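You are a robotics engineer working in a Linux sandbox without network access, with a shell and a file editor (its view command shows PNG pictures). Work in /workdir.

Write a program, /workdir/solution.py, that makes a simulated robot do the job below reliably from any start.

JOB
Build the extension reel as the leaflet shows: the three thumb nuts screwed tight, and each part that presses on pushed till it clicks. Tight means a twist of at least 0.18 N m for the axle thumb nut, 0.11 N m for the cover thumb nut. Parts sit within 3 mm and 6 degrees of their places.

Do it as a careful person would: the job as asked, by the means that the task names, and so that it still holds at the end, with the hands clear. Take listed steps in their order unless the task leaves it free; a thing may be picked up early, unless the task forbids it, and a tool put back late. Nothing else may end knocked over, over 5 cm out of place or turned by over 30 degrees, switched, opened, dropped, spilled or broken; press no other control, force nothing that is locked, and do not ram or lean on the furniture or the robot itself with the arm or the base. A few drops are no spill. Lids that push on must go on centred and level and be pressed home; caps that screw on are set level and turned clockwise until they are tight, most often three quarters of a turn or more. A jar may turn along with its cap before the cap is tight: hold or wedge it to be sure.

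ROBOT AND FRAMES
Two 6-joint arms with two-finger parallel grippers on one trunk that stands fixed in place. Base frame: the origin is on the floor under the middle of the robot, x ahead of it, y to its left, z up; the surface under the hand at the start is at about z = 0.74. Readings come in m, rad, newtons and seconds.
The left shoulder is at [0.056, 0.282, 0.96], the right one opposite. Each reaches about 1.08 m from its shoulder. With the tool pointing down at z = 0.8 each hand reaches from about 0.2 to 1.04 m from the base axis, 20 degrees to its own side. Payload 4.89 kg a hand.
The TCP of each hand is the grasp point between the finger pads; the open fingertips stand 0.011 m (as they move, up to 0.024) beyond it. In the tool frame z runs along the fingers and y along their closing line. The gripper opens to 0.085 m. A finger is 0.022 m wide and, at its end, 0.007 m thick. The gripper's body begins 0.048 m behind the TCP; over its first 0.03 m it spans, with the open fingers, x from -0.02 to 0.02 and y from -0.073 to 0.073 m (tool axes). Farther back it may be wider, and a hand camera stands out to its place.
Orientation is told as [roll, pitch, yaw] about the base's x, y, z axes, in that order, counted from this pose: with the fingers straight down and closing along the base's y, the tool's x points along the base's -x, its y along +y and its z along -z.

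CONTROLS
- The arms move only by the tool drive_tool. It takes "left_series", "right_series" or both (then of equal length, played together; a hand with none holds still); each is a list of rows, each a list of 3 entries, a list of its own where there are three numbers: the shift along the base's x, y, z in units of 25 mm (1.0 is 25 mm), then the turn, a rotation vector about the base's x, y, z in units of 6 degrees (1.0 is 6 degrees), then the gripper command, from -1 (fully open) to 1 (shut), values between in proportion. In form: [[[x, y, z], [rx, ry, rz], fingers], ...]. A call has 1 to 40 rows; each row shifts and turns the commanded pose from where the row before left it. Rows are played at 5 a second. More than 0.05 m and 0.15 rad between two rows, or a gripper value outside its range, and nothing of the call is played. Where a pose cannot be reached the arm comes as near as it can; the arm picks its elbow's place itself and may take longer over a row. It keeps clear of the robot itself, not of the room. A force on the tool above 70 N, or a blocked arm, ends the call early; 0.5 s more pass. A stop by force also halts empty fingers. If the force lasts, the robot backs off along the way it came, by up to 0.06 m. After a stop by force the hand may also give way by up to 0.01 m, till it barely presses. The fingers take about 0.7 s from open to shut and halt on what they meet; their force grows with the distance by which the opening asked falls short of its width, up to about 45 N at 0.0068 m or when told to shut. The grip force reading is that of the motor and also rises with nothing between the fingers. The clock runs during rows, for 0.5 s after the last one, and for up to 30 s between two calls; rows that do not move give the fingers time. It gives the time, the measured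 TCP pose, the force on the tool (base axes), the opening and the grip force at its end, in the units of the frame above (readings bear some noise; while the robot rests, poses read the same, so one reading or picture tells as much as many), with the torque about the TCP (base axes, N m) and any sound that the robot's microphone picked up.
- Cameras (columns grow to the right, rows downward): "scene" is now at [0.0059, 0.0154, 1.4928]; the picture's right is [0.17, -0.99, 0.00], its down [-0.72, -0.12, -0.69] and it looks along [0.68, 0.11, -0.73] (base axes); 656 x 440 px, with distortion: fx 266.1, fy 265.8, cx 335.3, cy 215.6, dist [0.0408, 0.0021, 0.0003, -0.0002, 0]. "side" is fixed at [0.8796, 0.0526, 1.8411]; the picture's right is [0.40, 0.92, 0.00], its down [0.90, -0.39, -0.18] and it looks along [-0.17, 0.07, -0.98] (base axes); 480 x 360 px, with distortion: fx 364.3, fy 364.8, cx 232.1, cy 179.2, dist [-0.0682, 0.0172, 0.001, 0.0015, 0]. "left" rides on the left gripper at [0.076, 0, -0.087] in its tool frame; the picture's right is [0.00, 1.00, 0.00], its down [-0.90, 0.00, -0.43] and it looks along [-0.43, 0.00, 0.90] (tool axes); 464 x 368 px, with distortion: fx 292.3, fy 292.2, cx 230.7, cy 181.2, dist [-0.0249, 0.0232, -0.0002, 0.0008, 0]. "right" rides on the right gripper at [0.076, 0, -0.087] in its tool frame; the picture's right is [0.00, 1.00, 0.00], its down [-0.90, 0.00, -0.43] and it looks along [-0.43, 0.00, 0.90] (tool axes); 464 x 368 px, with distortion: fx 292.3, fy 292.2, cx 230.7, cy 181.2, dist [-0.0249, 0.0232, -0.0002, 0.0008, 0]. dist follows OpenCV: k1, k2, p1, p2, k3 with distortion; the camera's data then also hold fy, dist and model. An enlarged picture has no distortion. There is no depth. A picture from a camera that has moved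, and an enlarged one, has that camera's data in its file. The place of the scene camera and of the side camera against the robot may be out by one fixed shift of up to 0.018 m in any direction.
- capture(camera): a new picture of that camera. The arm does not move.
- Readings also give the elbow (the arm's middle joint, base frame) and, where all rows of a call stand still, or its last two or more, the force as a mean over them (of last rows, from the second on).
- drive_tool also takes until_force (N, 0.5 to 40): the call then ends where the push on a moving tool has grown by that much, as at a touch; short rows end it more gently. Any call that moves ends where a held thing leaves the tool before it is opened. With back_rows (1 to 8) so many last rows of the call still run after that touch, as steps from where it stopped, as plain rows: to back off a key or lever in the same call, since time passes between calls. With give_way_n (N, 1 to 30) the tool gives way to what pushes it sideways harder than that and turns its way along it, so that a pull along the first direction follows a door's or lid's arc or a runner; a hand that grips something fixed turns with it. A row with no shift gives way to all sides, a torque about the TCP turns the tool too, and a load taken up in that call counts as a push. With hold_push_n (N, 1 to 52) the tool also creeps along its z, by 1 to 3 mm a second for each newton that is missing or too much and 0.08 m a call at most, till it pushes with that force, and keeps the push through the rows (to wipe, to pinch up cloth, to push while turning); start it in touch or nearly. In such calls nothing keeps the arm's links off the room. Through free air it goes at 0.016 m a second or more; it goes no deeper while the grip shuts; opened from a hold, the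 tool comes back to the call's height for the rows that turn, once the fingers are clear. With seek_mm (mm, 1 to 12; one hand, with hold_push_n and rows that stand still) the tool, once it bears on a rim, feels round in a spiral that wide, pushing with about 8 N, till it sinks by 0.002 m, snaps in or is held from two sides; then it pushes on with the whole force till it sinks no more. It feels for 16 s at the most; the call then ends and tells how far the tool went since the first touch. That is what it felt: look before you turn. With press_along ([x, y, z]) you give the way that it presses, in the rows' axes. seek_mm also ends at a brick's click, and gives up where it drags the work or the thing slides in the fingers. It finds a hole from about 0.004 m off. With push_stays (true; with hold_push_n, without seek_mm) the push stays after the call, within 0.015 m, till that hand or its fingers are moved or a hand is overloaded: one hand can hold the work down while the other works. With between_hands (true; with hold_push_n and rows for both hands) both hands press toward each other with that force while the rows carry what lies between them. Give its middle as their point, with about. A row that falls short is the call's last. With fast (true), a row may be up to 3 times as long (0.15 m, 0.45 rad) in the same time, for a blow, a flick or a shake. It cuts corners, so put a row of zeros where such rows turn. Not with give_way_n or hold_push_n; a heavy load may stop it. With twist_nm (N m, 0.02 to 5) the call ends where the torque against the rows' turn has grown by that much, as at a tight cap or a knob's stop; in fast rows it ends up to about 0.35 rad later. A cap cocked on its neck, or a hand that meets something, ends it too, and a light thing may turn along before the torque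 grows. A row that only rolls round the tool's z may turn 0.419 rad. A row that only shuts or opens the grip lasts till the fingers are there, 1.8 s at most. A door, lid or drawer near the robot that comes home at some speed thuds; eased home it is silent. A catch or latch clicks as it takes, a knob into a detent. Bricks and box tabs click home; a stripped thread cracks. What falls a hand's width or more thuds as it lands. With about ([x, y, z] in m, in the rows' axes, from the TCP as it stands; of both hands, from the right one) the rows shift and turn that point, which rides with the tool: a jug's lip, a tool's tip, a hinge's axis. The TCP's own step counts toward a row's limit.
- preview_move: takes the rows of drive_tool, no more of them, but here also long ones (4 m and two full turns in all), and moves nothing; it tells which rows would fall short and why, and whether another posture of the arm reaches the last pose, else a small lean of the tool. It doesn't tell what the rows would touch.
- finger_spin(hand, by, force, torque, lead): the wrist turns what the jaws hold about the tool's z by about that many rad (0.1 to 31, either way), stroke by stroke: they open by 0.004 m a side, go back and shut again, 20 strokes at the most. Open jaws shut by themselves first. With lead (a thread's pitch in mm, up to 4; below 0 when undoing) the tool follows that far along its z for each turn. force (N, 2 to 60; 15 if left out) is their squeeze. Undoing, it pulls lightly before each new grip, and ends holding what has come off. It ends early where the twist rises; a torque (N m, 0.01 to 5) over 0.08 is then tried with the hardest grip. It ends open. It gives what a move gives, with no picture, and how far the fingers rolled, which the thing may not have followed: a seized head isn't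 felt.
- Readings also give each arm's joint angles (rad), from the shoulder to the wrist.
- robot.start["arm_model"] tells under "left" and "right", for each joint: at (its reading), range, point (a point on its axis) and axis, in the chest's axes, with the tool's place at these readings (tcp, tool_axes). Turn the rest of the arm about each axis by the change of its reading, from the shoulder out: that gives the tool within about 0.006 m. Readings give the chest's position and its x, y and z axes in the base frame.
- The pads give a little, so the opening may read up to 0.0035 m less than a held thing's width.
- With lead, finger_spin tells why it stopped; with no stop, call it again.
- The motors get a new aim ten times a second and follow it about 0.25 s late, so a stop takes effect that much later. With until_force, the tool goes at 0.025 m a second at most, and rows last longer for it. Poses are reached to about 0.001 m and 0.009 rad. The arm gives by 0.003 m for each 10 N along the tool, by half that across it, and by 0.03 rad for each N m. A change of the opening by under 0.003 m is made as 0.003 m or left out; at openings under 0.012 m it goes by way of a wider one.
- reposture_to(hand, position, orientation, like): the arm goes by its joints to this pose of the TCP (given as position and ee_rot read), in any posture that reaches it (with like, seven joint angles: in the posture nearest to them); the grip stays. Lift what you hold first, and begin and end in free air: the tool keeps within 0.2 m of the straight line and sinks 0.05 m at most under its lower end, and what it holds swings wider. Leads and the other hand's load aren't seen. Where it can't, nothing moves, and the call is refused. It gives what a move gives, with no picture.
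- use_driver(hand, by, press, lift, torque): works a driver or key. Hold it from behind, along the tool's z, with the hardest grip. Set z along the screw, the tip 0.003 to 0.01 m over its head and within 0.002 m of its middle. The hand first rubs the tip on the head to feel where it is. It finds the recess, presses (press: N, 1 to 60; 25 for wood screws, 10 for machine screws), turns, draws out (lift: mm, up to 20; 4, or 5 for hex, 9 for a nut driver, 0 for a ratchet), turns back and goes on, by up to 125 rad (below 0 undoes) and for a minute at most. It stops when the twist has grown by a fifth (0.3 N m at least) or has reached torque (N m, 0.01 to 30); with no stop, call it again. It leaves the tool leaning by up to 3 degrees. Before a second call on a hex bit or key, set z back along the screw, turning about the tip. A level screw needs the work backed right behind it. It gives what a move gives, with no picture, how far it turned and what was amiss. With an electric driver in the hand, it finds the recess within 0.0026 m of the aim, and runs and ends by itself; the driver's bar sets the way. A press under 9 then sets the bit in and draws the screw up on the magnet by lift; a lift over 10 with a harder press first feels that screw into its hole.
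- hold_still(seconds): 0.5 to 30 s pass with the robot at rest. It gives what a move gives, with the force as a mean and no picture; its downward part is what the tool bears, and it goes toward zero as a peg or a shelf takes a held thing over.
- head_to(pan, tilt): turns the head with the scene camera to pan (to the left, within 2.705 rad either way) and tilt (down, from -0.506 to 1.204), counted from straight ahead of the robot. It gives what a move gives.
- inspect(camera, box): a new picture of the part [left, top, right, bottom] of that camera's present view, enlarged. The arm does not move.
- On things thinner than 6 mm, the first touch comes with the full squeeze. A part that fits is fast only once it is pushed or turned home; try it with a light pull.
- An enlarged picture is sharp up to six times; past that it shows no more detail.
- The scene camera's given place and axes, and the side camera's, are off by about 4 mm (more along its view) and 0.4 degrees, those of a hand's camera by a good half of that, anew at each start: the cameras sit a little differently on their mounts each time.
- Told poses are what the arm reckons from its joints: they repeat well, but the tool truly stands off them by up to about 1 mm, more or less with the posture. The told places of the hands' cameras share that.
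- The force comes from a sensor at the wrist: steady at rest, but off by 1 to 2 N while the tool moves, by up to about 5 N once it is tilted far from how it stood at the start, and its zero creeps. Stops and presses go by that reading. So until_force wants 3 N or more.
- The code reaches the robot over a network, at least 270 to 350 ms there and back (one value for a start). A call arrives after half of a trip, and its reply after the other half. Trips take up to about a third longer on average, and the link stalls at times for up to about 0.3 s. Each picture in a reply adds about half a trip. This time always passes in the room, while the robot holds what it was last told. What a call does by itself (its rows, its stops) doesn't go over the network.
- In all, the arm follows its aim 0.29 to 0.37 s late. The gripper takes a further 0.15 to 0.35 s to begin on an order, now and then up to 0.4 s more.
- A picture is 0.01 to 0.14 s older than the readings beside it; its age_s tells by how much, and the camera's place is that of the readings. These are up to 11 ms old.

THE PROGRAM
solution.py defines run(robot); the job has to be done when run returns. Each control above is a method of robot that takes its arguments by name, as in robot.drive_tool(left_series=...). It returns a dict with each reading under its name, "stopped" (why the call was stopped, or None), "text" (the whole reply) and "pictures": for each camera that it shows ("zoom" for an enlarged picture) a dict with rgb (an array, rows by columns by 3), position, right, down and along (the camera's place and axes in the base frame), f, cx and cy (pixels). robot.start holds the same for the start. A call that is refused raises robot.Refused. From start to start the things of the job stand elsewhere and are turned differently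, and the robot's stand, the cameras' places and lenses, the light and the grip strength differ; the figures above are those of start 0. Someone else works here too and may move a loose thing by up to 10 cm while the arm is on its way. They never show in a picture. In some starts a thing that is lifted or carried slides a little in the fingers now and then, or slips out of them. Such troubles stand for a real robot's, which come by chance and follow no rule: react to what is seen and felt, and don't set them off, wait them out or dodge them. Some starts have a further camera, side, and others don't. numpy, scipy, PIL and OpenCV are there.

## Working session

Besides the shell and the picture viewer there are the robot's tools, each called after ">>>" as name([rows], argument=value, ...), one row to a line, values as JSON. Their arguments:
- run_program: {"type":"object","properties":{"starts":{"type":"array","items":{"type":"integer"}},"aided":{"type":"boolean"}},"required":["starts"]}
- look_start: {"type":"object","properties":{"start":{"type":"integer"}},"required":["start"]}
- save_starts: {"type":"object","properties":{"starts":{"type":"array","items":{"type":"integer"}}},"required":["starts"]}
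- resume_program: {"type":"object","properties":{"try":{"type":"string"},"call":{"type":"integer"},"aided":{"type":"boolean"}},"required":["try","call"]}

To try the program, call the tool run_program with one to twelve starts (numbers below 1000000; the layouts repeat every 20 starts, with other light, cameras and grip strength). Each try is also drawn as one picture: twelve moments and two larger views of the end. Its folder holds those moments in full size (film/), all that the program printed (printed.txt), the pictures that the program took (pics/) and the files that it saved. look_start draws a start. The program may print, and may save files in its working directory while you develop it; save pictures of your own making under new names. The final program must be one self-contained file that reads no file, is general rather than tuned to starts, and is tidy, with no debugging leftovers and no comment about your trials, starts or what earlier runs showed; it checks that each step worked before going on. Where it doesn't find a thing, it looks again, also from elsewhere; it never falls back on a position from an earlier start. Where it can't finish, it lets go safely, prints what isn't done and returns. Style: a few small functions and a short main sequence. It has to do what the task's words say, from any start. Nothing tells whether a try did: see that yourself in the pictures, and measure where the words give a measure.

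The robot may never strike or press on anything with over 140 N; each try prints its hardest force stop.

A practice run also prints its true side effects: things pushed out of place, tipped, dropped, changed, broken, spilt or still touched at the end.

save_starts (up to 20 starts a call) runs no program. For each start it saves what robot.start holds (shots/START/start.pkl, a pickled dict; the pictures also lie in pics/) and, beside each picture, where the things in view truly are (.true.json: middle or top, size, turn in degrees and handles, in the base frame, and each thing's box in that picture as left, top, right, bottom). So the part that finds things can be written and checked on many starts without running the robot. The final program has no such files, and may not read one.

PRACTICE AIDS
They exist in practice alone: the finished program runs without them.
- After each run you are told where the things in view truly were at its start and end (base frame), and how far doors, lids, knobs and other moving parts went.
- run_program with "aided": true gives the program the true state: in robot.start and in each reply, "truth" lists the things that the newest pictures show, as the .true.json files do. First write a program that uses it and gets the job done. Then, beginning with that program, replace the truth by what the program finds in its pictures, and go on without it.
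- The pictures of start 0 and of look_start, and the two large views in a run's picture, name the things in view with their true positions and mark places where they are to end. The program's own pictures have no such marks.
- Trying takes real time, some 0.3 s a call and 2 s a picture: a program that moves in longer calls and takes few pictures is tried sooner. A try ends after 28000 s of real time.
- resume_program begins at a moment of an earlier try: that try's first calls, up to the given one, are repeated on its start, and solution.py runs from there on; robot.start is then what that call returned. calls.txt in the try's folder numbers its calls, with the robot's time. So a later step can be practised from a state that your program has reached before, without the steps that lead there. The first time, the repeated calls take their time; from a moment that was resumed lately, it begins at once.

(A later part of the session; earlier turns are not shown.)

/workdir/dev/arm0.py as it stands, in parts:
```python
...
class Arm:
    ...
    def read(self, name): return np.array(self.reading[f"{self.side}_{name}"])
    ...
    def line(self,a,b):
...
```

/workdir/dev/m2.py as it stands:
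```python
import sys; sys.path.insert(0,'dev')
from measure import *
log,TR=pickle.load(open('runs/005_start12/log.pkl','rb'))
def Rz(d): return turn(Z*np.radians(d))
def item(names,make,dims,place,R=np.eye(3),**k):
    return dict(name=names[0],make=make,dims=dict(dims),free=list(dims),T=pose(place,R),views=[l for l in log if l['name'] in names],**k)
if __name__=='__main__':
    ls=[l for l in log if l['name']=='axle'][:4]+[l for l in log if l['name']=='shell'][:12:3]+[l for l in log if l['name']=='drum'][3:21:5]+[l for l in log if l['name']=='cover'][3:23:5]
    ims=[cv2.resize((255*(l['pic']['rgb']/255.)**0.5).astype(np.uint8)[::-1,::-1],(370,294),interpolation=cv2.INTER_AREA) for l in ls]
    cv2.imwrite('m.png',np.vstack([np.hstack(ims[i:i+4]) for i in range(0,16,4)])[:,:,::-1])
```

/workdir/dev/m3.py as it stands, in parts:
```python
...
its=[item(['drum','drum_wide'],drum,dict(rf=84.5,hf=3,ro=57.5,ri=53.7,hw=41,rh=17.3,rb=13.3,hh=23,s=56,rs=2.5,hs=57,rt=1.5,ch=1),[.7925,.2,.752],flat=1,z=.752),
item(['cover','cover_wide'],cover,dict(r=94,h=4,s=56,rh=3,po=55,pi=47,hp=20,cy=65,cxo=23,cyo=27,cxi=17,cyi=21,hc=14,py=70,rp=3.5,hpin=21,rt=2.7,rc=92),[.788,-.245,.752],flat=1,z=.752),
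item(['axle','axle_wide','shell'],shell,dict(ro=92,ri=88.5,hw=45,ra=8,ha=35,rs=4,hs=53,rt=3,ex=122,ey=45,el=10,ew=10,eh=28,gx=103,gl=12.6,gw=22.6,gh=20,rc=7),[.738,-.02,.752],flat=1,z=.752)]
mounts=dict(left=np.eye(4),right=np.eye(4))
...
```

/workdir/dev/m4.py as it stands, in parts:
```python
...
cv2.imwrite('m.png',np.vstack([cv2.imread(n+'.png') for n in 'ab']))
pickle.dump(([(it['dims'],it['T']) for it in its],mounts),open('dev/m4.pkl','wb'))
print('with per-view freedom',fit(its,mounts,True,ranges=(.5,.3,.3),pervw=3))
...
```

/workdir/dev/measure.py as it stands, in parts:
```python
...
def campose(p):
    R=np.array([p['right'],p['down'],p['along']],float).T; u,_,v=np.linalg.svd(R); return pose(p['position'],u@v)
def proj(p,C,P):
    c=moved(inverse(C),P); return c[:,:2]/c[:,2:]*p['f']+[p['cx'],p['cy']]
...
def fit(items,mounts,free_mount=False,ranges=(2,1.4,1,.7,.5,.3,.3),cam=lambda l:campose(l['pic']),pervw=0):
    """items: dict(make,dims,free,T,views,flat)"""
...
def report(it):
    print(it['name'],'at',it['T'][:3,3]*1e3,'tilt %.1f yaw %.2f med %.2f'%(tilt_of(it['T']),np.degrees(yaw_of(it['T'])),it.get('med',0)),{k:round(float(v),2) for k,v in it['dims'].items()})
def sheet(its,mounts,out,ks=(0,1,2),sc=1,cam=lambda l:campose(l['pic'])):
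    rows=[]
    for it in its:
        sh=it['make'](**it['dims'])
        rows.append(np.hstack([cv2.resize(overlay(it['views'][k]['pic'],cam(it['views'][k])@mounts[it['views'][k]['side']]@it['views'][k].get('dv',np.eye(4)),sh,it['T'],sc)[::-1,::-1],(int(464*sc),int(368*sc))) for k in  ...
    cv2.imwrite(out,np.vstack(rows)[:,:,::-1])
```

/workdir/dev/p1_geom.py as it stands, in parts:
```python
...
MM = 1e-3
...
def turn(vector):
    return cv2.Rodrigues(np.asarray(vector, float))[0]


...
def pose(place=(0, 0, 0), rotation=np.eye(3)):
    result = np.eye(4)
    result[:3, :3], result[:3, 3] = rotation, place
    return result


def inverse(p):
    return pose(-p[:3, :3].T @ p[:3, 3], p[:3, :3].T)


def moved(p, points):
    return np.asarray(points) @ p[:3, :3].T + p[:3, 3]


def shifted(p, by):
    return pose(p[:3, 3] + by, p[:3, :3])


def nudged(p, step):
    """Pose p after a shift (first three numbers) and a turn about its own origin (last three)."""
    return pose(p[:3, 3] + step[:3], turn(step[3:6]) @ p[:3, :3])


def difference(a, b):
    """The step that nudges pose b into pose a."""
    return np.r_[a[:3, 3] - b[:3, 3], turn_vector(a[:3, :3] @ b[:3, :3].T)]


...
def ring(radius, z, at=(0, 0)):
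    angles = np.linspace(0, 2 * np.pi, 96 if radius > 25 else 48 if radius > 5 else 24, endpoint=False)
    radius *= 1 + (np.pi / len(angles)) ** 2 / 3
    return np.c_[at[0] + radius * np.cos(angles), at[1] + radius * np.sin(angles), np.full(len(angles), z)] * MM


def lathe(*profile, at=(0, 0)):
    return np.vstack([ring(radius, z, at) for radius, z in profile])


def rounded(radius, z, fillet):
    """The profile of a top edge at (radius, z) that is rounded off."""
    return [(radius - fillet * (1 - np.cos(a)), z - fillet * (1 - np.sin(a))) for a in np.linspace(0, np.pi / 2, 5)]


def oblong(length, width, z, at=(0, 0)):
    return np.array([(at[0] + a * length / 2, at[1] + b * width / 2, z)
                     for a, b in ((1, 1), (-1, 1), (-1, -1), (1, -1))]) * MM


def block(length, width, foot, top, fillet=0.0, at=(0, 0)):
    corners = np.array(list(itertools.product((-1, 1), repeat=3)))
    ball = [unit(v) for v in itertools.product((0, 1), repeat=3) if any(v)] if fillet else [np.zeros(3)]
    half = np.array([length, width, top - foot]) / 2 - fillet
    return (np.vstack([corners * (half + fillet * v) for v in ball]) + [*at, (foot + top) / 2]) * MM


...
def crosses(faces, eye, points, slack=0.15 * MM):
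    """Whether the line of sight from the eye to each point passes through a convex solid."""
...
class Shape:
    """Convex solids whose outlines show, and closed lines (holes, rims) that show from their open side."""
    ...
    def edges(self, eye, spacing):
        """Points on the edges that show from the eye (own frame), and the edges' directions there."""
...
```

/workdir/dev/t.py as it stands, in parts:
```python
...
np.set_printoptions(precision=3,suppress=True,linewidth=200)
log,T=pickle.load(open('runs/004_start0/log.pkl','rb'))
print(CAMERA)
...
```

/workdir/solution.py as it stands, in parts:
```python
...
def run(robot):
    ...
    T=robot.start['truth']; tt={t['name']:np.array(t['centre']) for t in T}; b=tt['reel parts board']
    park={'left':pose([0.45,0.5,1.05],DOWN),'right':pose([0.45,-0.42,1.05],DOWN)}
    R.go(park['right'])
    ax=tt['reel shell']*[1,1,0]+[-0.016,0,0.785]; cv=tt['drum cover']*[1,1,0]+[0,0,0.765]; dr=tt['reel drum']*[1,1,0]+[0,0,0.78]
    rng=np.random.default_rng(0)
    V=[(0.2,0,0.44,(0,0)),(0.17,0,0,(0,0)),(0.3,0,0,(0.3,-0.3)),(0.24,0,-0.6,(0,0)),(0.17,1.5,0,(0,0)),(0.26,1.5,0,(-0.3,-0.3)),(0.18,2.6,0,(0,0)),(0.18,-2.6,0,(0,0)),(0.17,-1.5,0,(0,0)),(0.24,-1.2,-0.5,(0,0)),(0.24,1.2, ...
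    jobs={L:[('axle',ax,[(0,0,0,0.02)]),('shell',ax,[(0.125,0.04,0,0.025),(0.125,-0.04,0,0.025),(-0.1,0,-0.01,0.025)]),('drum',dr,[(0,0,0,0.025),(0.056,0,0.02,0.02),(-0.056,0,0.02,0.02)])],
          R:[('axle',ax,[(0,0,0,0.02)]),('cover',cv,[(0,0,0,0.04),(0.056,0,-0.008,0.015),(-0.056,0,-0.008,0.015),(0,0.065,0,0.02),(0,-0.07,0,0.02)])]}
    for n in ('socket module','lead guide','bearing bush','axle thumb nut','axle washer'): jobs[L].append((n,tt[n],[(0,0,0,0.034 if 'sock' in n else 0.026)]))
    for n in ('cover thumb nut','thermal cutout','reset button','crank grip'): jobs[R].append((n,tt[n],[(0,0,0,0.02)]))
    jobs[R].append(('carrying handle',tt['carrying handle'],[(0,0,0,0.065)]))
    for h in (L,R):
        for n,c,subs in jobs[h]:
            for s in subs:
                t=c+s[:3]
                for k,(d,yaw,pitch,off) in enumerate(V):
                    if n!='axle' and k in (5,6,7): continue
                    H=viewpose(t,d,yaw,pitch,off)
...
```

View /workdir/m.png

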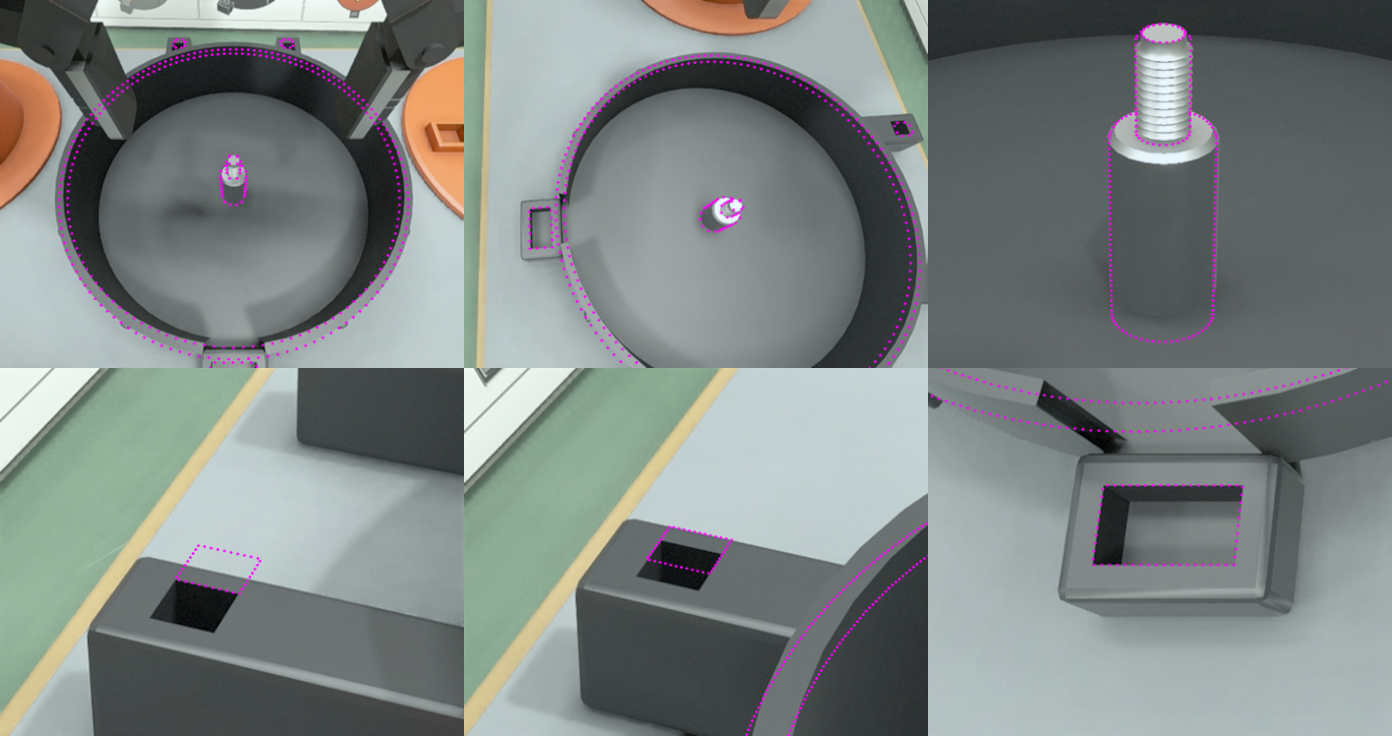

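```bash
cd /workdir; cat > dev/m5.py <<'E'
import sys; sys.path.insert(0,'dev')
from m3 import *
D,mounts=pickle.load(open('dev/m4.pkl','rb'))
for it,(d,T) in zip(its,D): it['dims']=d; it['T']=T
shell2=lambda ro,ri,hw,ra,ha,rs,hs,rt,ex,ey,el,ew,eh,gx,gl,gw,gh,rc,fl,bl,bw,e2,e3: Shape([lathe((ra,fl),(ra,ha-1),(rc,ha)),lathe((rs,ha),(rs,hs-1.3),(rt,hs)),block(bl,bw,0,gh,1,(-gx,0)),block(e2,e3,0,eh,1,(88+e2/2,ey)),block(e2,e3,0,eh,1,(88+e2/2,-ey))],[ring(ro,hw),ring(ri,hw),ring(rt,hs),oblong(el,ew,eh,(ex,ey)),oblong(el,ew,eh,(ex,-ey)),oblong(gl,gw,gh,(-gx,0))],[lathe((93,0),(93,44))[:0]] [:0])
sh=its[2]; sh['make']=shell2; sh['dims'].update(ex=122,ey=44.5,eh=25,el=10.6,ew=8.6,fl=6,bl=22.6,bw=32.6,e2=44,e3=19,ro=94,ri=90,hw=46); sh['free']=list(sh['dims'])
print(fit([sh],mounts,False,ranges=(2,2,1.5,1.5,1,1)))
print(fit(its,mounts,True,ranges=(.7,.7,.5,.5,.3,.3)))
for it in its: report(it)
for k in mounts: print(k,difference(mounts[k],np.eye(4))*1e3)
w=[i for i,l in enumerate(its[2]['views']) if l['name']=='axle_wide']; s=[i for i,l in enumerate(its[2]['views']) if l['name']=='shell']
sheet([its[2]],mounts,'a.png',sc=1,ks=(w[0],w[3],2)); sheet([its[2]],mounts,'b.png',sc=1,ks=(s[1],s[3],s[6]))
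cv2.imwrite('m.png',np.vstack([cv2.imread(n+'.png') for n in 'ab']))
pickle.dump(([(it['dims'],it['T']) for it in its],mounts),open('dev/m5.pkl','wb'))
CAMERA = pose([0.0757, 0, -0.0863], turn(Y * -0.4451) @ turn(Z * np.pi / 2))
print('tcp based',fit(its,mounts,True,ranges=(1.5,1,1,.7,.7,.5,.5,.3,.3),cam=lambda l:l['H']@CAMERA))
for it in its: print(it['T'][:3,3]*1e3,it['med'])
for k in mounts: print(k,difference(mounts[k],np.eye(4))*1e3)
E
time python3 dev/m5.py
```

```text
1.3856140689221426
0.65017800570083
drum at [792.377 200.455 752.   ] tilt 0.0 yaw 0.01 med 0.50 {'rf': 84.88, 'hf': 2.55, 'ro': 57.4, 'ri': 53.84, 'hw': 40.91, 'rh': 17.51, 'rb': 13.46, 'hh': 22.47, 's': 56.0, 'rs': 2.45, 'hs': 56.97, 'rt': 1.48, 'ch': 1.38}
cover at [ 789.127 -244.472  752.   ] tilt 0.0 yaw -0.04 med 0.55 {'r': 93.61, 'h': 4.61, 's': 56.03, 'rh': 3.16, 'po': 54.19, 'pi': 46.8, 'hp': 19.98, 'cy': 66.2, 'cxo': 22.69, 'cyo': 26.69, 'cxi': 16.7, 'cyi': 20.67, 'hc': 13.97, 'py': 69.92, 'rp': 3.96, 'hpin': 21.05, 'rt': 3.02, 'rc': 91.99}
axle at [742.873 -19.502 752.   ] tilt 0.0 yaw 0.05 med 0.96 {'ro': 95.02, 'ri': 89.04, 'hw': 48.11, 'ra': 7.54, 'ha': 35.36, 'rs': 3.56, 'hs': 50.89, 'rt': 3.0, 'ex': 123.62, 'ey': 44.13, 'el': 9.65, 'ew': 11.39, 'eh': 22.84, 'gx': 104.78, 'gl': 12.65, 'gw': 22.61, 'gh': 21.15, 'rc': 6.99, 'fl': 7.54, 'bl': 23.31, 'bw': 33.44, 'e2': 48.1, 'e3': 20.68}
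left [ 1.134 -0.567 -0.342  5.06   2.113 -1.686]
right [ 2.859 -0.958 -2.398 -0.643 -2.532 -7.403]
tcp based 0.6419490797435505
[792.698 200.556 752.   ] 0.5238985873399915
[ 788.337 -244.791  752.   ] 0.5814962741993708
[743.066 -19.472 752.   ] 0.856563475912583
left [ 1.392 -0.627 -1.26   4.818 -0.016  0.74 ]
right [ 1.398 -0.821 -2.332 -1.169  3.154 -7.52 ]
real	0m53.423s
user	1m31.657s
sys	0m1.312s
```

View /workdir/m.png

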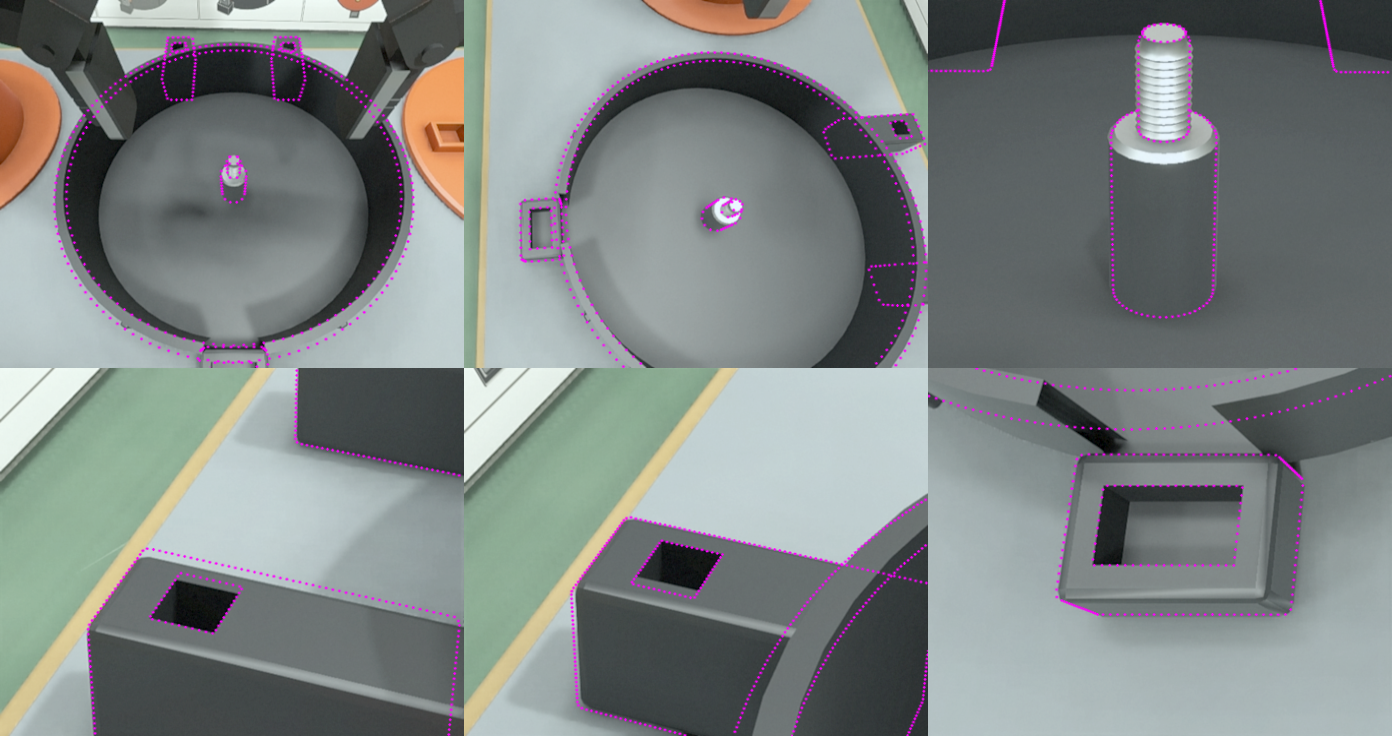

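```bash
cd /workdir; cat > dev/m6.py <<'E'
import sys; sys.path.insert(0,'dev')
from m3 import *
D,mounts=pickle.load(open('dev/m5.pkl','rb'))
for it,(d,T) in zip(its,D): it['dims']=d; it['T']=T
sh=its[2]
def score(it,P):
    tot=0
    for l in it['views']:
        if 'g' not in l:
            g=cv2.GaussianBlur(np.sqrt(l['pic']['rgb'].mean(2)).astype('f4'),(0,0),1); g=np.hypot(*np.gradient(g)); l['g']=g/(g+0.1)
        uv=proj(l['pic'],campose(l['pic'])@mounts[l['side']],moved(it['T'],P.reshape(-1,3))).astype('f4').reshape(len(P),-1,2)
        tot=tot+cv2.remap(l['g'],uv[...,0],uv[...,1],cv2.INTER_LINEAR).mean(1)
    return tot
for lo,hi in((87,91.5),(91.5,97)):
    G=np.array(list(itertools.product(np.arange(lo,hi,.25),np.arange(42,54,.25))))
    s=score(sh,np.array([ring(*g) for g in G])); print(G[s.argmax()],s.max())
G=np.array(list(itertools.product(np.arange(86,93,.25),np.arange(0,12,.25))))
s=score(sh,np.array([ring(*g) for g in G])); print('floor',G[s.argmax()],s.max())
sh['make']=lambda ra,ha,rs,hs,rt,ex,ey,el,ew,eh,gx,gl,gw,gh,rc,fl: Shape([lathe((ra,fl),(ra,ha-1),(rc,ha)),lathe((rs,ha),(rs,hs-1.3),(rt,hs))],[ring(rt,hs),ring(rc,ha),oblong(el,ew,eh,(ex,ey)),oblong(el,ew,eh,(ex,-ey)),oblong(gl,gw,gh,(-gx,0))])
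sh['dims']=dict(ra=8,ha=35,rs=3.9,hs=50.9,rt=3,ex=123.7,ey=45,el=9.7,ew=9.7,eh=22.8,gx=104.8,gl=12.7,gw=22.7,gh=21,rc=7,fl=7.5); sh['free']=list(sh['dims'])
print(fit(its,mounts,True,ranges=(.7,.5,.5,.3,.3,.2,.2)))
for it in its: report(it)
for k in mounts: print(k,difference(mounts[k],np.eye(4))*1e3)
pickle.dump(([(it['dims'],it['T']) for it in its],mounts),open('dev/m6.pkl','wb'))
E
time python3 dev/m6.py
cat > dev/m7.py <<'E'
import sys; sys.path.insert(0,'dev')
from m2 import *
ls=[[l for l in log if l['name']==n][k] for n,k in (('axle thumb nut',0),('axle thumb nut',1),('axle thumb nut',3),('cover thumb nut',0),('cover thumb nut',2),('lead guide',0),('lead guide',2),('thermal cutout',0),('carrying handle',0))]
ims=[cv2.resize((255*(l['pic']['rgb']/255.)**0.6).astype(np.uint8)[::-1,::-1],(464,368),interpolation=cv2.INTER_AREA) for l in ls]
cv2.imwrite('m.png',np.vstack([np.hstack(ims[i:i+3]) for i in range(0,9,3)])[:,:,::-1])
E
python3 dev/m7.py
```

```text
[88.5  52.25] 13.217508
[92.75 52.  ] 12.035851
floor [88.75  8.25] 13.838134
0.5491734024251238
drum at [792.338 200.461 752.   ] tilt 0.0 yaw -0.02 med 0.49 {'rf': 85.01, 'hf': 2.22, 'ro': 57.44, 'ri': 53.86, 'hw': 40.78, 'rh': 17.52, 'rb': 13.49, 'hh': 22.31, 's': 56.03, 'rs': 2.46, 'hs': 56.86, 'rt': 1.5, 'ch': 1.39}
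cover at [ 789.119 -244.528  752.   ] tilt 0.0 yaw 0.01 med 0.53 {'r': 93.6, 'h': 4.53, 's': 56.05, 'rh': 3.15, 'po': 54.17, 'pi': 46.69, 'hp': 19.94, 'cy': 66.23, 'cxo': 22.56, 'cyo': 26.77, 'cxi': 16.72, 'cyi': 20.68, 'hc': 13.9, 'py': 69.94, 'rp': 3.96, 'hpin': 20.97, 'rt': 3.0, 'rc': 92.06}
axle at [742.508 -19.511 752.   ] tilt 0.0 yaw 0.04 med 0.76 {'ra': 7.91, 'ha': 35.38, 'rs': 3.94, 'hs': 50.85, 'rt': 3.0, 'ex': 123.92, 'ey': 45.04, 'el': 9.66, 'ew': 9.59, 'eh': 22.76, 'gx': 104.42, 'gl': 12.67, 'gw': 22.65, 'gh': 21.08, 'rc': 6.97, 'fl': 7.85}
left [ 1.2   -0.602 -0.496  5.365  1.678 -1.152]
right [ 2.439 -1.2   -2.282 -1.432 -1.139 -7.426]
real	0m13.701s
user	0m19.825s
sys	0m0.806s
```

View /workdir/m.png

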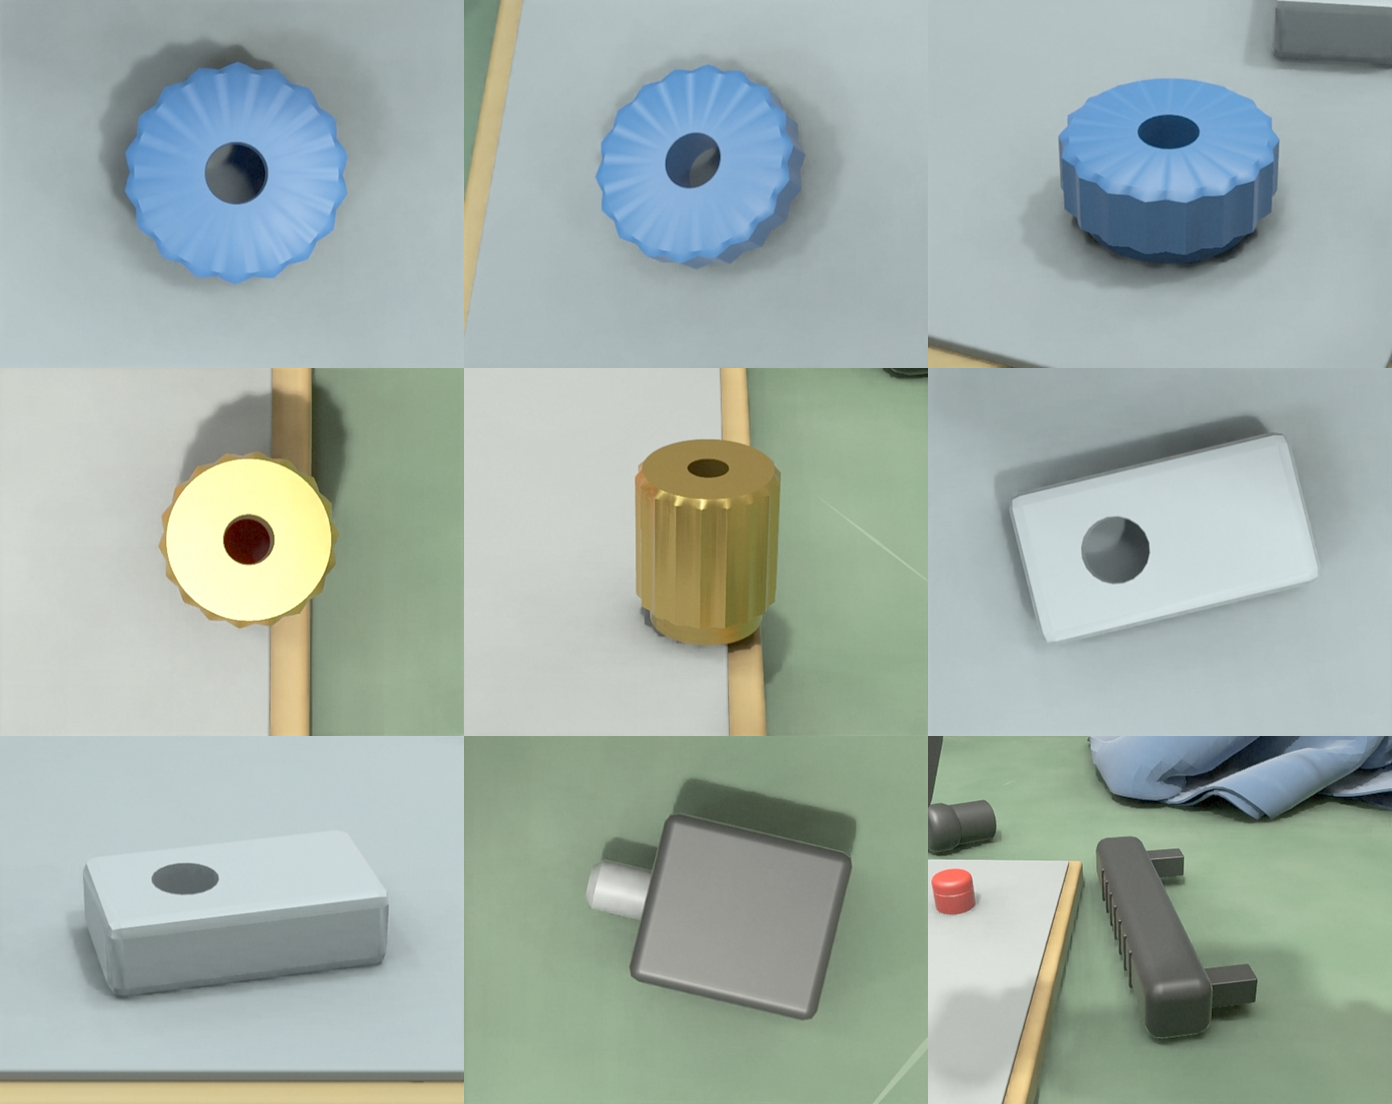

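```bash
cd /workdir; cat > dev/p3_vision.py <<'E'

# ---------------------------------------------------------------- seeing

class View:
    """An undistorted picture, its camera, and the convex things that stand in its way."""

    def __init__(self, picture, mount=np.eye(4)):
        u, _, v = np.linalg.svd(np.array([picture[key] for key in ("right", "down", "along")], float).T)
        self.told = pose(picture["position"], u @ v)
        self.camera = self.told @ mount
        self.f, self.centre = picture["f"], np.array([picture["cx"], picture["cy"]])
        self.image = cv2.GaussianBlur(picture["rgb"].astype(np.float32), (0, 0), 0.7)
        self.size = np.array(self.image.shape[1::-1])
        self.screens, self.slopes = [], {}

    def project(self, points):
        seen = moved(inverse(self.camera), points)
        return seen[..., :2] / seen[..., 2:] * self.f + self.centre

    def scale(self, point):
        """Pixels per metre at a point."""
        return self.f / moved(inverse(self.camera), point)[2]

    def shows(self, points):
        pixels = self.project(points)
        clear = ((pixels > 3) & (pixels < self.size - 4)).all(1)
        for faces in self.screens:
            clear[clear] = ~crosses(faces, self.camera[:3, 3], points[clear])
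        return clear

    def outline(self, shape, p, gap=5):
        """The shape's visible edge points at pose p, about gap pixels apart: places, pixels and normals."""
        points, ways = shape.edges(moved(inverse(p), self.camera[:3, 3]), gap / self.scale(moved(p, shape.middle)))
        points, ahead = moved(p, points), moved(p, points + ways * 1e-4)
        clear = self.shows(points)
        pixels = self.project(points[clear])
        normals = (self.project(ahead[clear]) - pixels)[:, ::-1] * [1, -1]
        return points[clear], pixels, normals / (np.linalg.norm(normals, axis=1)[:, None] + 1e-12)

    def directions(self, shrink):
        """The picture's edge directions as (cos, sin) of twice their angle, fading where edges are faint."""
        if shrink not in self.slopes:
            small = cv2.resize(np.sqrt(self.image + 4), None, fx=1 / shrink, fy=1 / shrink, interpolation=cv2.INTER_AREA)
            gy, gx = np.gradient(cv2.GaussianBlur(small, (0, 0), 0.6), axis=(0, 1))
            xx, yy, xy = (gx * gx).sum(2), (gy * gy).sum(2), (gx * gy).sum(2)
            field = np.dstack([xx - yy, 2 * xy]) / (xx + yy + 6 * np.median(xx + yy) + 0.004)[..., None]
            self.slopes[shrink] = cv2.GaussianBlur(field, (0, 0), 0.6)
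        return self.slopes[shrink]

    def agreement(self, pixels, normals, shrink, reach=0):
        """How well the picture's edges follow these edge points, summed, for all shifts within reach."""
        field = np.pad(self.directions(shrink), ((reach + 1,) * 2, (reach + 1,) * 2, (0, 0)))
        windows = np.lib.stride_tricks.sliding_window_view(field, (2 * reach + 1,) * 2, axis=(0, 1))
        column, row = np.round((pixels + 0.5) / shrink + 0.5).astype(int).T
        doubled = np.c_[normals[:, 0] ** 2 - normals[:, 1] ** 2, 2 * normals[:, 0] * normals[:, 1]]
        return np.tensordot(doubled.astype(np.float32), windows[row, column], 2)

    def nearest_edges(self, pixels, normals, reach):
        """How far the picture's edge lies from each point along its normal, and how distinct it is."""
        offsets = np.arange(-reach - 2, reach + 2.1, 0.5)
        profile = 0
        for aside in (-2.4, -1.2, 0, 1.2, 2.4):
            at = (pixels + aside * normals[:, ::-1] * [1, -1])[:, None] + offsets[:, None] * normals[:, None]
            profile += cv2.remap(self.image, at.astype(np.float32), None, cv2.INTER_LINEAR, None, cv2.BORDER_REPLICATE) / 5
        slope = np.linalg.norm(profile[:, 4:] - profile[:, :-4], axis=2)
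        before, here, after, offsets = slope[:, :-2], slope[:, 1:-1], slope[:, 2:], offsets[3:-3]
        merit = (here >= before) * (here > after) * np.sqrt(here) * np.exp(-0.8 * (offsets / reach) ** 2)
        best = np.arange(len(pixels)), merit.argmax(1)
        a, b, c, found = before[best], here[best], after[best], merit[best] > 0
        return offsets[best[1]] + found * 0.25 * (a - c) / np.minimum(a - 2 * b + c, -1e-6), found * b / (b + 6)


def edge_equations(shape, p, view, reach, snap):
    """Linear equations for a step of the pose (6 columns) and of the camera on its mount (6 more)."""
    points, pixels, normals = view.outline(shape, p)
    if len(points) < 4:
        return np.zeros((0, 12)), np.zeros(0), np.zeros(0)
    scale, jump = view.scale(points.mean(0)), np.zeros(2)
    if snap:
        cells = int(snap * scale / 2) + 1
        votes = view.agreement(pixels, normals, 2, cells)
        jump = 2.0 * (np.array(np.unravel_index(votes.argmax(), votes.shape))[::-1] - cells)
    span = max(2, round(reach * scale))
    offsets, weights = view.nearest_edges(pixels + jump, normals, span)
    seen = moved(inverse(view.camera), points)
    local = np.c_[normals, -(normals * seen[:, :2]).sum(1) / seen[:, 2]] * view.f / seen[:, 2:]
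    pull = local @ view.camera[:3, :3].T
    rows = np.c_[pull, np.cross(points - p[:3, 3], pull), -local, -np.cross(seen, local)]
    return rows / span, (offsets + normals @ jump) / span, weights


def refine(shape, p, views, freedom, reaches=(2, 1.2, 0.7, 0.4, 0.25), snap=0.0, calibrate=False):
    """Moves pose p till the shape's edges lie on the pictures' edges; freedom is the covariance of p.

    With calibrate, the views' camera is also moved on its mount."""
    start, stiffness = p, np.zeros((12, 12))
    stiffness[:6, :6] = np.linalg.inv(freedom)
    stiffness[6:, 6:] = np.diag(1 / np.repeat([0.003, 0.006], 3) ** 2 if calibrate else np.full(6, 1e16))
    for index, reach in enumerate(reaches):
        blocks = [edge_equations(shape, p, view, reach * MM, snap * (index == 0)) for view in views]
        rows, offsets, weights = (np.concatenate(column) for column in zip(*blocks))
        mount = difference(inverse(views[0].told) @ views[0].camera, np.eye(4))
        back, step, trust = np.r_[difference(start, p), -mount * calibrate], np.zeros(12), weights
        for _ in range(5):
            step = np.linalg.solve(rows.T @ (rows * trust[:, None]) + stiffness, rows.T @ (trust * offsets) + stiffness @ back)
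            trust = weights / (1 + ((offsets - rows @ step) / 0.25) ** 2)
        p = nudged(p, step)
        for view in views if calibrate else ():
            view.camera = view.camera @ nudged(np.eye(4), step[6:])
    return p


def freedom(shift, angle, axes=np.eye(3)):
    """A pose's covariance from its spread along (mm) and about (degrees) three axes."""
    spread = np.r_[np.ones(3) * shift * MM, np.radians(np.ones(3) * angle)]
    frame = np.kron(np.eye(2), axes)
    return frame @ np.diag(spread ** 2) @ frame.T


def support(shape, p, views):
    """The share of the shape's edges that the pictures bear out, and a score that also grows with their length."""
    votes, count = 0.0, 0
    for view in views:
        _, pixels, normals = view.outline(shape, p, 3)
        votes, count = votes + view.agreement(pixels, normals, 2).sum(), count + len(pixels)
    return votes / (count + 10), votes - 0.25 * count


def guesses(shape, rotations, middle, views, across, heights):
    """For each rotation, the place of the shape's middle that suits the pictures best; the best come first."""
    cell = max(shape.radius / 20, across / 40)
    steps = np.arange(-across, across + cell / 2, cell)
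    shifts = np.stack(np.meshgrid(steps, steps, np.arange(-heights, heights + cell / 2, cell)), -1).reshape(-1, 3)
    layouts = []
    for view in views:
        shrink = max(1, round(cell * view.scale(middle)))
        cells = np.round((view.project(middle + shifts) - view.project(middle)) / shrink).astype(int)
        layouts.append((view, shrink, np.abs(cells).max(), cells))
    found = []
    for rotation in rotations:
        p, total = pose(middle - rotation @ shape.middle, rotation), 0
        for view, shrink, reach, cells in layouts:
            _, pixels, normals = view.outline(shape, p, 2.5 * shrink)
            total += view.agreement(pixels, normals, shrink, reach)[cells[:, 1] + reach, cells[:, 0] + reach] - 0.15 * len(pixels)
        found.append((total.max(), shifted(p, shifts[total.argmax()])))
    return [p for _, p in sorted(found, key=lambda entry: -entry[0])]

E
cat > dev/core.py <<'E'
import pickle,sys,time
exec(''.join(open(f'/workdir/dev/{n}.py').read() for n in ('p1_geom','p2_kin','p3_vision')))
np.set_printoptions(precision=3,suppress=True,linewidth=200)
E
cat > dev/m8.py <<'E'
import sys; sys.path.insert(0,'dev')
from core import *
import measure as M
A,_=pickle.load(open('runs/004_start0/log.pkl','rb')); B,_=pickle.load(open('runs/005_start12/log.pkl','rb'))
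for l in A: l['side']='A'+l['side']
_,mounts=pickle.load(open('dev/m6.pkl','rb'))
mounts['Aleft']=nudged(np.eye(4),np.array([1.02,.68,.5,-3.07,3.65,1.44])*MM); mounts['Aright']=nudged(np.eye(4),np.array([-.73,2.2,3,8.6,3.2,-3.7])*MM)
def fluted(r,lo,hi): return [(r,lo),(r,hi)]
def sideways(line,x): return np.c_[np.full(len(line),x*MM),line[:,0]*np.sign(x),line[:,1]]
S={'bearing bush':(lambda rf,hf,rb,hb,rt,h,ri: Shape([lathe((rf,0),(rf,hf)),lathe((rb,hf),(rb,hb)),lathe((rt,hb),(rt,h-.8),(rt-.8,h))],[ring(ri,h)]),dict(rf=18.9,hf=2.4,rb=13,hb=24,rt=12,h=26.6,ri=8.4),1),
'axle washer':(lambda r,h,ri: Shape([lathe((r,0),(r,h))],[ring(ri,h)]),dict(r=15.4,h=1.8,ri=4.3),1),
'axle thumb nut':(lambda rc,hc,r,h1,rt,h,ri: Shape([lathe((rc,0),(rc,hc)),lathe((r,hc),(r,h1),(rt,h))],[ring(ri,h)]),dict(rc=13,hc=2.5,r=15,h1=12.5,rt=13.3,h=14,ri=4.3),1),
'cover thumb nut':(lambda rc,hc,r,h1,rt,h,ri: Shape([lathe((rc,0),(rc,hc)),lathe((r,hc),(r,h1),(rt,h))],[ring(ri,h),ring(rt,h)]),dict(rc=8,hc=3,r=9.8,h1=22.5,rt=8.7,h=24,ri=2.75),1),
'lead guide':(lambda a,b,h,f,r,z: Shape([block(a,b,0,h,f)],[sideways(ring(r,0,(0,z)),s*a/2) for s in(1,-1)]),dict(a=12,b=22,h=40,f=1.2,r=4.5,z=28),0),
'socket module':(lambda a,h,f,e,el,ew,lx,ly,ll,lw: Shape([block(a,a,0,h,f)],[oblong(el,ew,h,(e,0)),oblong(ll,lw,h,(-lx,ly)),oblong(ll,lw,h,(-lx,-ly))]),dict(a=46,h=28,f=1.2,e=11,el=8,ew=4.5,lx=10,ly=11,ll=4.5,lw=7),0),
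'thermal cutout':(lambda a,b,h,f,r,hp,rt: Shape([block(a,b,0,h,f),lathe((r,h),(r,hp-1),(rt,hp))]),dict(a=16,b=20,h=22,f=1.3,r=3,hp=29,rt=2.2),0),
'reset button':(lambda r,h,f: Shape([lathe((r,0),*rounded(r,h,f))]),dict(r=7,h=12,f=2.5),1),
'crank grip':(lambda r,h1,r1,rk,h2,h,f: Shape([lathe((r,0),(r,h1)),lathe((r1,h1),(rk,h2),*rounded(rk,h,f))]),dict(r=9.2,h1=18,r1=9.6,rk=11,h2=21,h=31,f=5),1),
'carrying handle':(lambda a,b,h0,h,f,l,y: Shape([block(a,b,h0,h,f),block(l,l,0,h0,0,(0,y)),block(l,l,0,h0,0,(0,-y))]),dict(a=20,b=114,h0=15,h=34,f=3,l=9,y=45),0)}
def rots(rnd,name):
    if rnd: return [turn(Z*a)@turn(Y*t) for t in np.radians([0,20,40,60,88]) for a in np.radians(np.arange(0,360,15)) if t or not a]
    base={'socket module':np.eye(3)}.get(name,turn(Y*np.pi/2))
    return [turn(Z*a)@turn(v)@base for a in np.radians(np.arange(0,360,10)) for v in ([0,0,0],[0,.3,0],[0,-.3,0])]
its=[]
for name,(make,dims,rnd) in S.items():
    groups={}
    for l in A+B:
        if l['name']==name: groups.setdefault(tuple(l['target']),[]).append(l)
    for tg,ls in groups.items():
        if len(ls)<3: continue
        sh=make(**dims); vs=[View(l['pic'],mounts[l['side']]) for l in ls]; t=time.time()
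        g=guesses(sh,rots(rnd,name),np.array(tg),vs[:3],0.004,0.004)
        ps=[refine(sh,p,vs,freedom(5,20)) for p in g[:4]]; p=max(ps,key=lambda p:support(sh,p,vs)[1])
        it=dict(name=name,make=make,dims=dict(dims),free=list(dims),T=p,views=ls); its.append(it); print(name,ls[0]['side'],support(sh,p,vs),round(time.time()-t,1))
import m3
for i,k,pl,R in((1,0,[.6882,.2992,.752],-108.6),(7,1,[.7386,-.1449,.752],0)):
    its.append(dict(name='big',make=m3.its[k]['make'],dims=dict(_[k][0]),free=[],T=pose(pl,turn(Z*np.radians(R))),views=A[i*6:i*6+6],flat=1))
fixed={k:mounts[k].copy() for k in('left','right')}
a=[it for it in its if it['views'][0]['side'][0]=='A']; b=[it for it in its if it['views'][0]['side'][0]!='A']
print(M.fit(a,mounts,True,ranges=(1,1,.7,.7,.5,.5,.3,.3))); mounts.update(fixed)
print(M.fit(b,mounts,False,ranges=(1,1,.7,.7,.5,.5,.3,.3)))
for it in its: M.report(it)
small=[it for it in its if it['name']!='big']; first={}
for it in small: first.setdefault(it['name'],it)
L=list(first.values())
M.sheet(L[:5],mounts,'a.png',sc=0.7,ks=(1,2)); M.sheet(L[5:],mounts,'b.png',sc=0.7,ks=(1,2)); cv2.imwrite('m.png',np.hstack([cv2.imread('a.png'),cv2.imread('b.png')]))
E
time python3 dev/m8.py
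```

```text
bearing bush Aleft (np.float32(0.77940714), np.float32(2381.6558)) 0.7
axle washer Aleft (np.float32(0.8280626), np.float32(1143.5956)) 0.3
axle washer left (np.float32(0.8978135), np.float32(945.71643)) 0.3
axle thumb nut Aleft (np.float32(0.6524187), np.float32(1039.533)) 0.5
axle thumb nut left (np.float32(0.79919285), np.float32(985.5552)) 0.4
cover thumb nut Aright (np.float32(0.5510075), np.float32(974.1522)) 0.6
cover thumb nut Aright (np.float32(0.54932636), np.float32(970.5215)) 0.6
cover thumb nut right (np.float32(0.7477049), np.float32(838.1466)) 0.4
lead guide Aleft (np.float32(0.6500159), np.float32(862.9342)) 0.4
lead guide left (np.float32(0.7715086), np.float32(1003.2749)) 0.3
socket module Aleft (np.float32(0.73430496), np.float32(1593.926)) 0.5
socket module left (np.float32(0.7760139), np.float32(1380.6565)) 0.4
thermal cutout Aright (np.float32(0.6795357), np.float32(934.5924)) 0.4
thermal cutout right (np.float32(0.82367486), np.float32(536.5913)) 0.3
reset button Aright (np.float32(0.84614104), np.float32(675.5432)) 0.3
reset button right (np.float32(0.9348213), np.float32(314.0937)) 0.2
crank grip Aright (np.float32(0.50380874), np.float32(624.07764)) 0.4
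carrying handle Aright (np.float32(0.5905424), np.float32(632.5034)) 0.3
0.4762368742379489
0.49218464311981136
bearing bush at [817.115 508.129 739.365] tilt 0.3 yaw -1.72 med 0.64 {'rf': 18.86, 'hf': 2.46, 'rb': 12.9, 'hb': 24.52, 'rt': 12.29, 'h': 26.67, 'ri': 8.39}
axle washer at [732.2   436.915 759.104] tilt 0.8 yaw 2.65 med 0.76 {'r': 15.48, 'h': 1.87, 'ri': 4.31}
axle washer at [782.482 337.005 759.516] tilt 1.6 yaw -1.42 med 0.57 {'r': 15.49, 'h': 1.64, 'ri': 4.28}
axle thumb nut at [542.577 185.429 746.831] tilt 41.2 yaw 163.66 med 0.80 {'rc': 12.44, 'hc': 4.12, 'r': 15.36, 'h1': 11.97, 'rt': 14.2, 'h': 13.96, 'ri': 4.34}
axle thumb nut at [640.176 338.385 751.198] tilt 0.2 yaw -3.45 med 0.81 {'rc': 13.61, 'hc': 2.22, 'r': 15.29, 'h1': 12.66, 'rt': 13.95, 'h': 13.91, 'ri': 4.3}
cover thumb nut at [549.765 -10.916 751.393] tilt 0.2 yaw 8.97 med 0.31 {'rc': 7.96, 'hc': 4.35, 'r': 9.94, 'h1': 19.81, 'rt': 9.03, 'h': 24.07, 'ri': 2.82}
cover thumb nut at [ 813.829 -335.12   738.047] tilt 0.1 yaw -2.72 med 0.85 {'rc': 5.99, 'hc': 6.21, 'r': 9.92, 'h1': 19.55, 'rt': 9.01, 'h': 25.74, 'ri': 2.83}
cover thumb nut at [ 685.107 -411.722  751.307] tilt 0.8 yaw 5.26 med 0.63 {'rc': 8.03, 'hc': 4.3, 'r': 9.92, 'h1': 19.6, 'rt': 9.05, 'h': 24.18, 'ri': 2.82}
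lead guide at [681.896 476.716 758.893] tilt 107.5 yaw 140.74 med 0.49 {'a': 11.77, 'b': 21.01, 'h': 39.04, 'f': 0.91, 'r': 4.68, 'z': 26.51}
lead guide at [638.14  253.114 757.02 ] tilt 89.7 yaw 104.90 med 0.63 {'a': 12.12, 'b': 20.95, 'h': 39.06, 'f': 0.65, 'r': 4.69, 'z': 26.62}
socket module at [568.271 517.146 738.974] tilt 0.0 yaw 60.63 med 0.25 {'a': 46.09, 'h': 28.05, 'f': 2.09, 'e': 11.09, 'el': 8.68, 'ew': 4.68, 'lx': 11.1, 'ly': 11.1, 'll': 4.67, 'lw': 7.09}
socket module at [686.102 416.357 739.131] tilt 0.3 yaw 141.78 med 0.36 {'a': 45.54, 'h': 27.91, 'f': 1.39, 'e': 10.94, 'el': 8.67, 'ew': 4.65, 'lx': 11.29, 'ly': 11.14, 'll': 4.63, 'lw': 7.04}
thermal cutout at [ 869.717 -275.553  747.222] tilt 89.7 yaw 22.66 med 0.45 {'a': 16.23, 'b': 19.98, 'h': 22.04, 'f': 1.6, 'r': 3.01, 'hp': 29.02, 'rt': 2.0}
thermal cutout at [ 657.553 -472.762  747.42 ] tilt 90.1 yaw 75.32 med 0.38 {'a': 16.04, 'b': 19.8, 'h': 21.88, 'f': 1.37, 'r': 3.04, 'hp': 29.0, 'rt': 1.79}
reset button at [ 577.481 -136.158  751.277] tilt 0.5 yaw -168.99 med 0.78 {'r': 6.98, 'h': 13.65, 'f': 3.93}
reset button at [ 854.186 -378.462  751.724] tilt 0.2 yaw 109.49 med 0.25 {'r': 6.94, 'h': 12.4, 'f': 1.85}
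crank grip at [ 736.064 -332.563  748.732] tilt 86.1 yaw -124.78 med 0.57 {'r': 9.52, 'h1': 17.03, 'r1': 9.46, 'rk': 10.98, 'h2': 20.52, 'h': 30.41, 'f': 3.77}
carrying handle at [ 598.005 -252.192  758.075] tilt 84.8 yaw -13.23 med 0.47 {'a': 20.88, 'b': 113.13, 'h0': 15.69, 'h': 34.97, 'f': 3.54, 'l': 8.92, 'y': 44.74}
big at [688.139 299.177 751.39 ] tilt 0.0 yaw -108.50 med 0.35 {'rf': 85.01, 'hf': 2.22, 'ro': 57.44, 'ri': 53.86, 'hw': 40.78, 'rh': 17.52, 'rb': 13.49, 'hh': 22.31, 's': 56.03, 'rs': 2.46, 'hs': 56.86, 'rt': 1.5, 'ch': 1.39}
big at [ 738.672 -144.876  751.855] tilt 0.0 yaw 0.12 med 0.41 {'r': 93.6, 'h': 4.53, 's': 56.05, 'rh': 3.15, 'po': 54.17, 'pi': 46.69, 'hp': 19.94, 'cy': 66.23, 'cxo': 22.56, 'cyo': 26.77, 'cxi': 16.72, 'cyi': 20.68, 'hc': 13.9, 'py': 69.94, 'rp': 3.96, 'hpin': 20.97, 'rt': 3.0, 'rc': 92.06}
real	0m17.302s
user	0m19.550s
sys	0m0.907s
```

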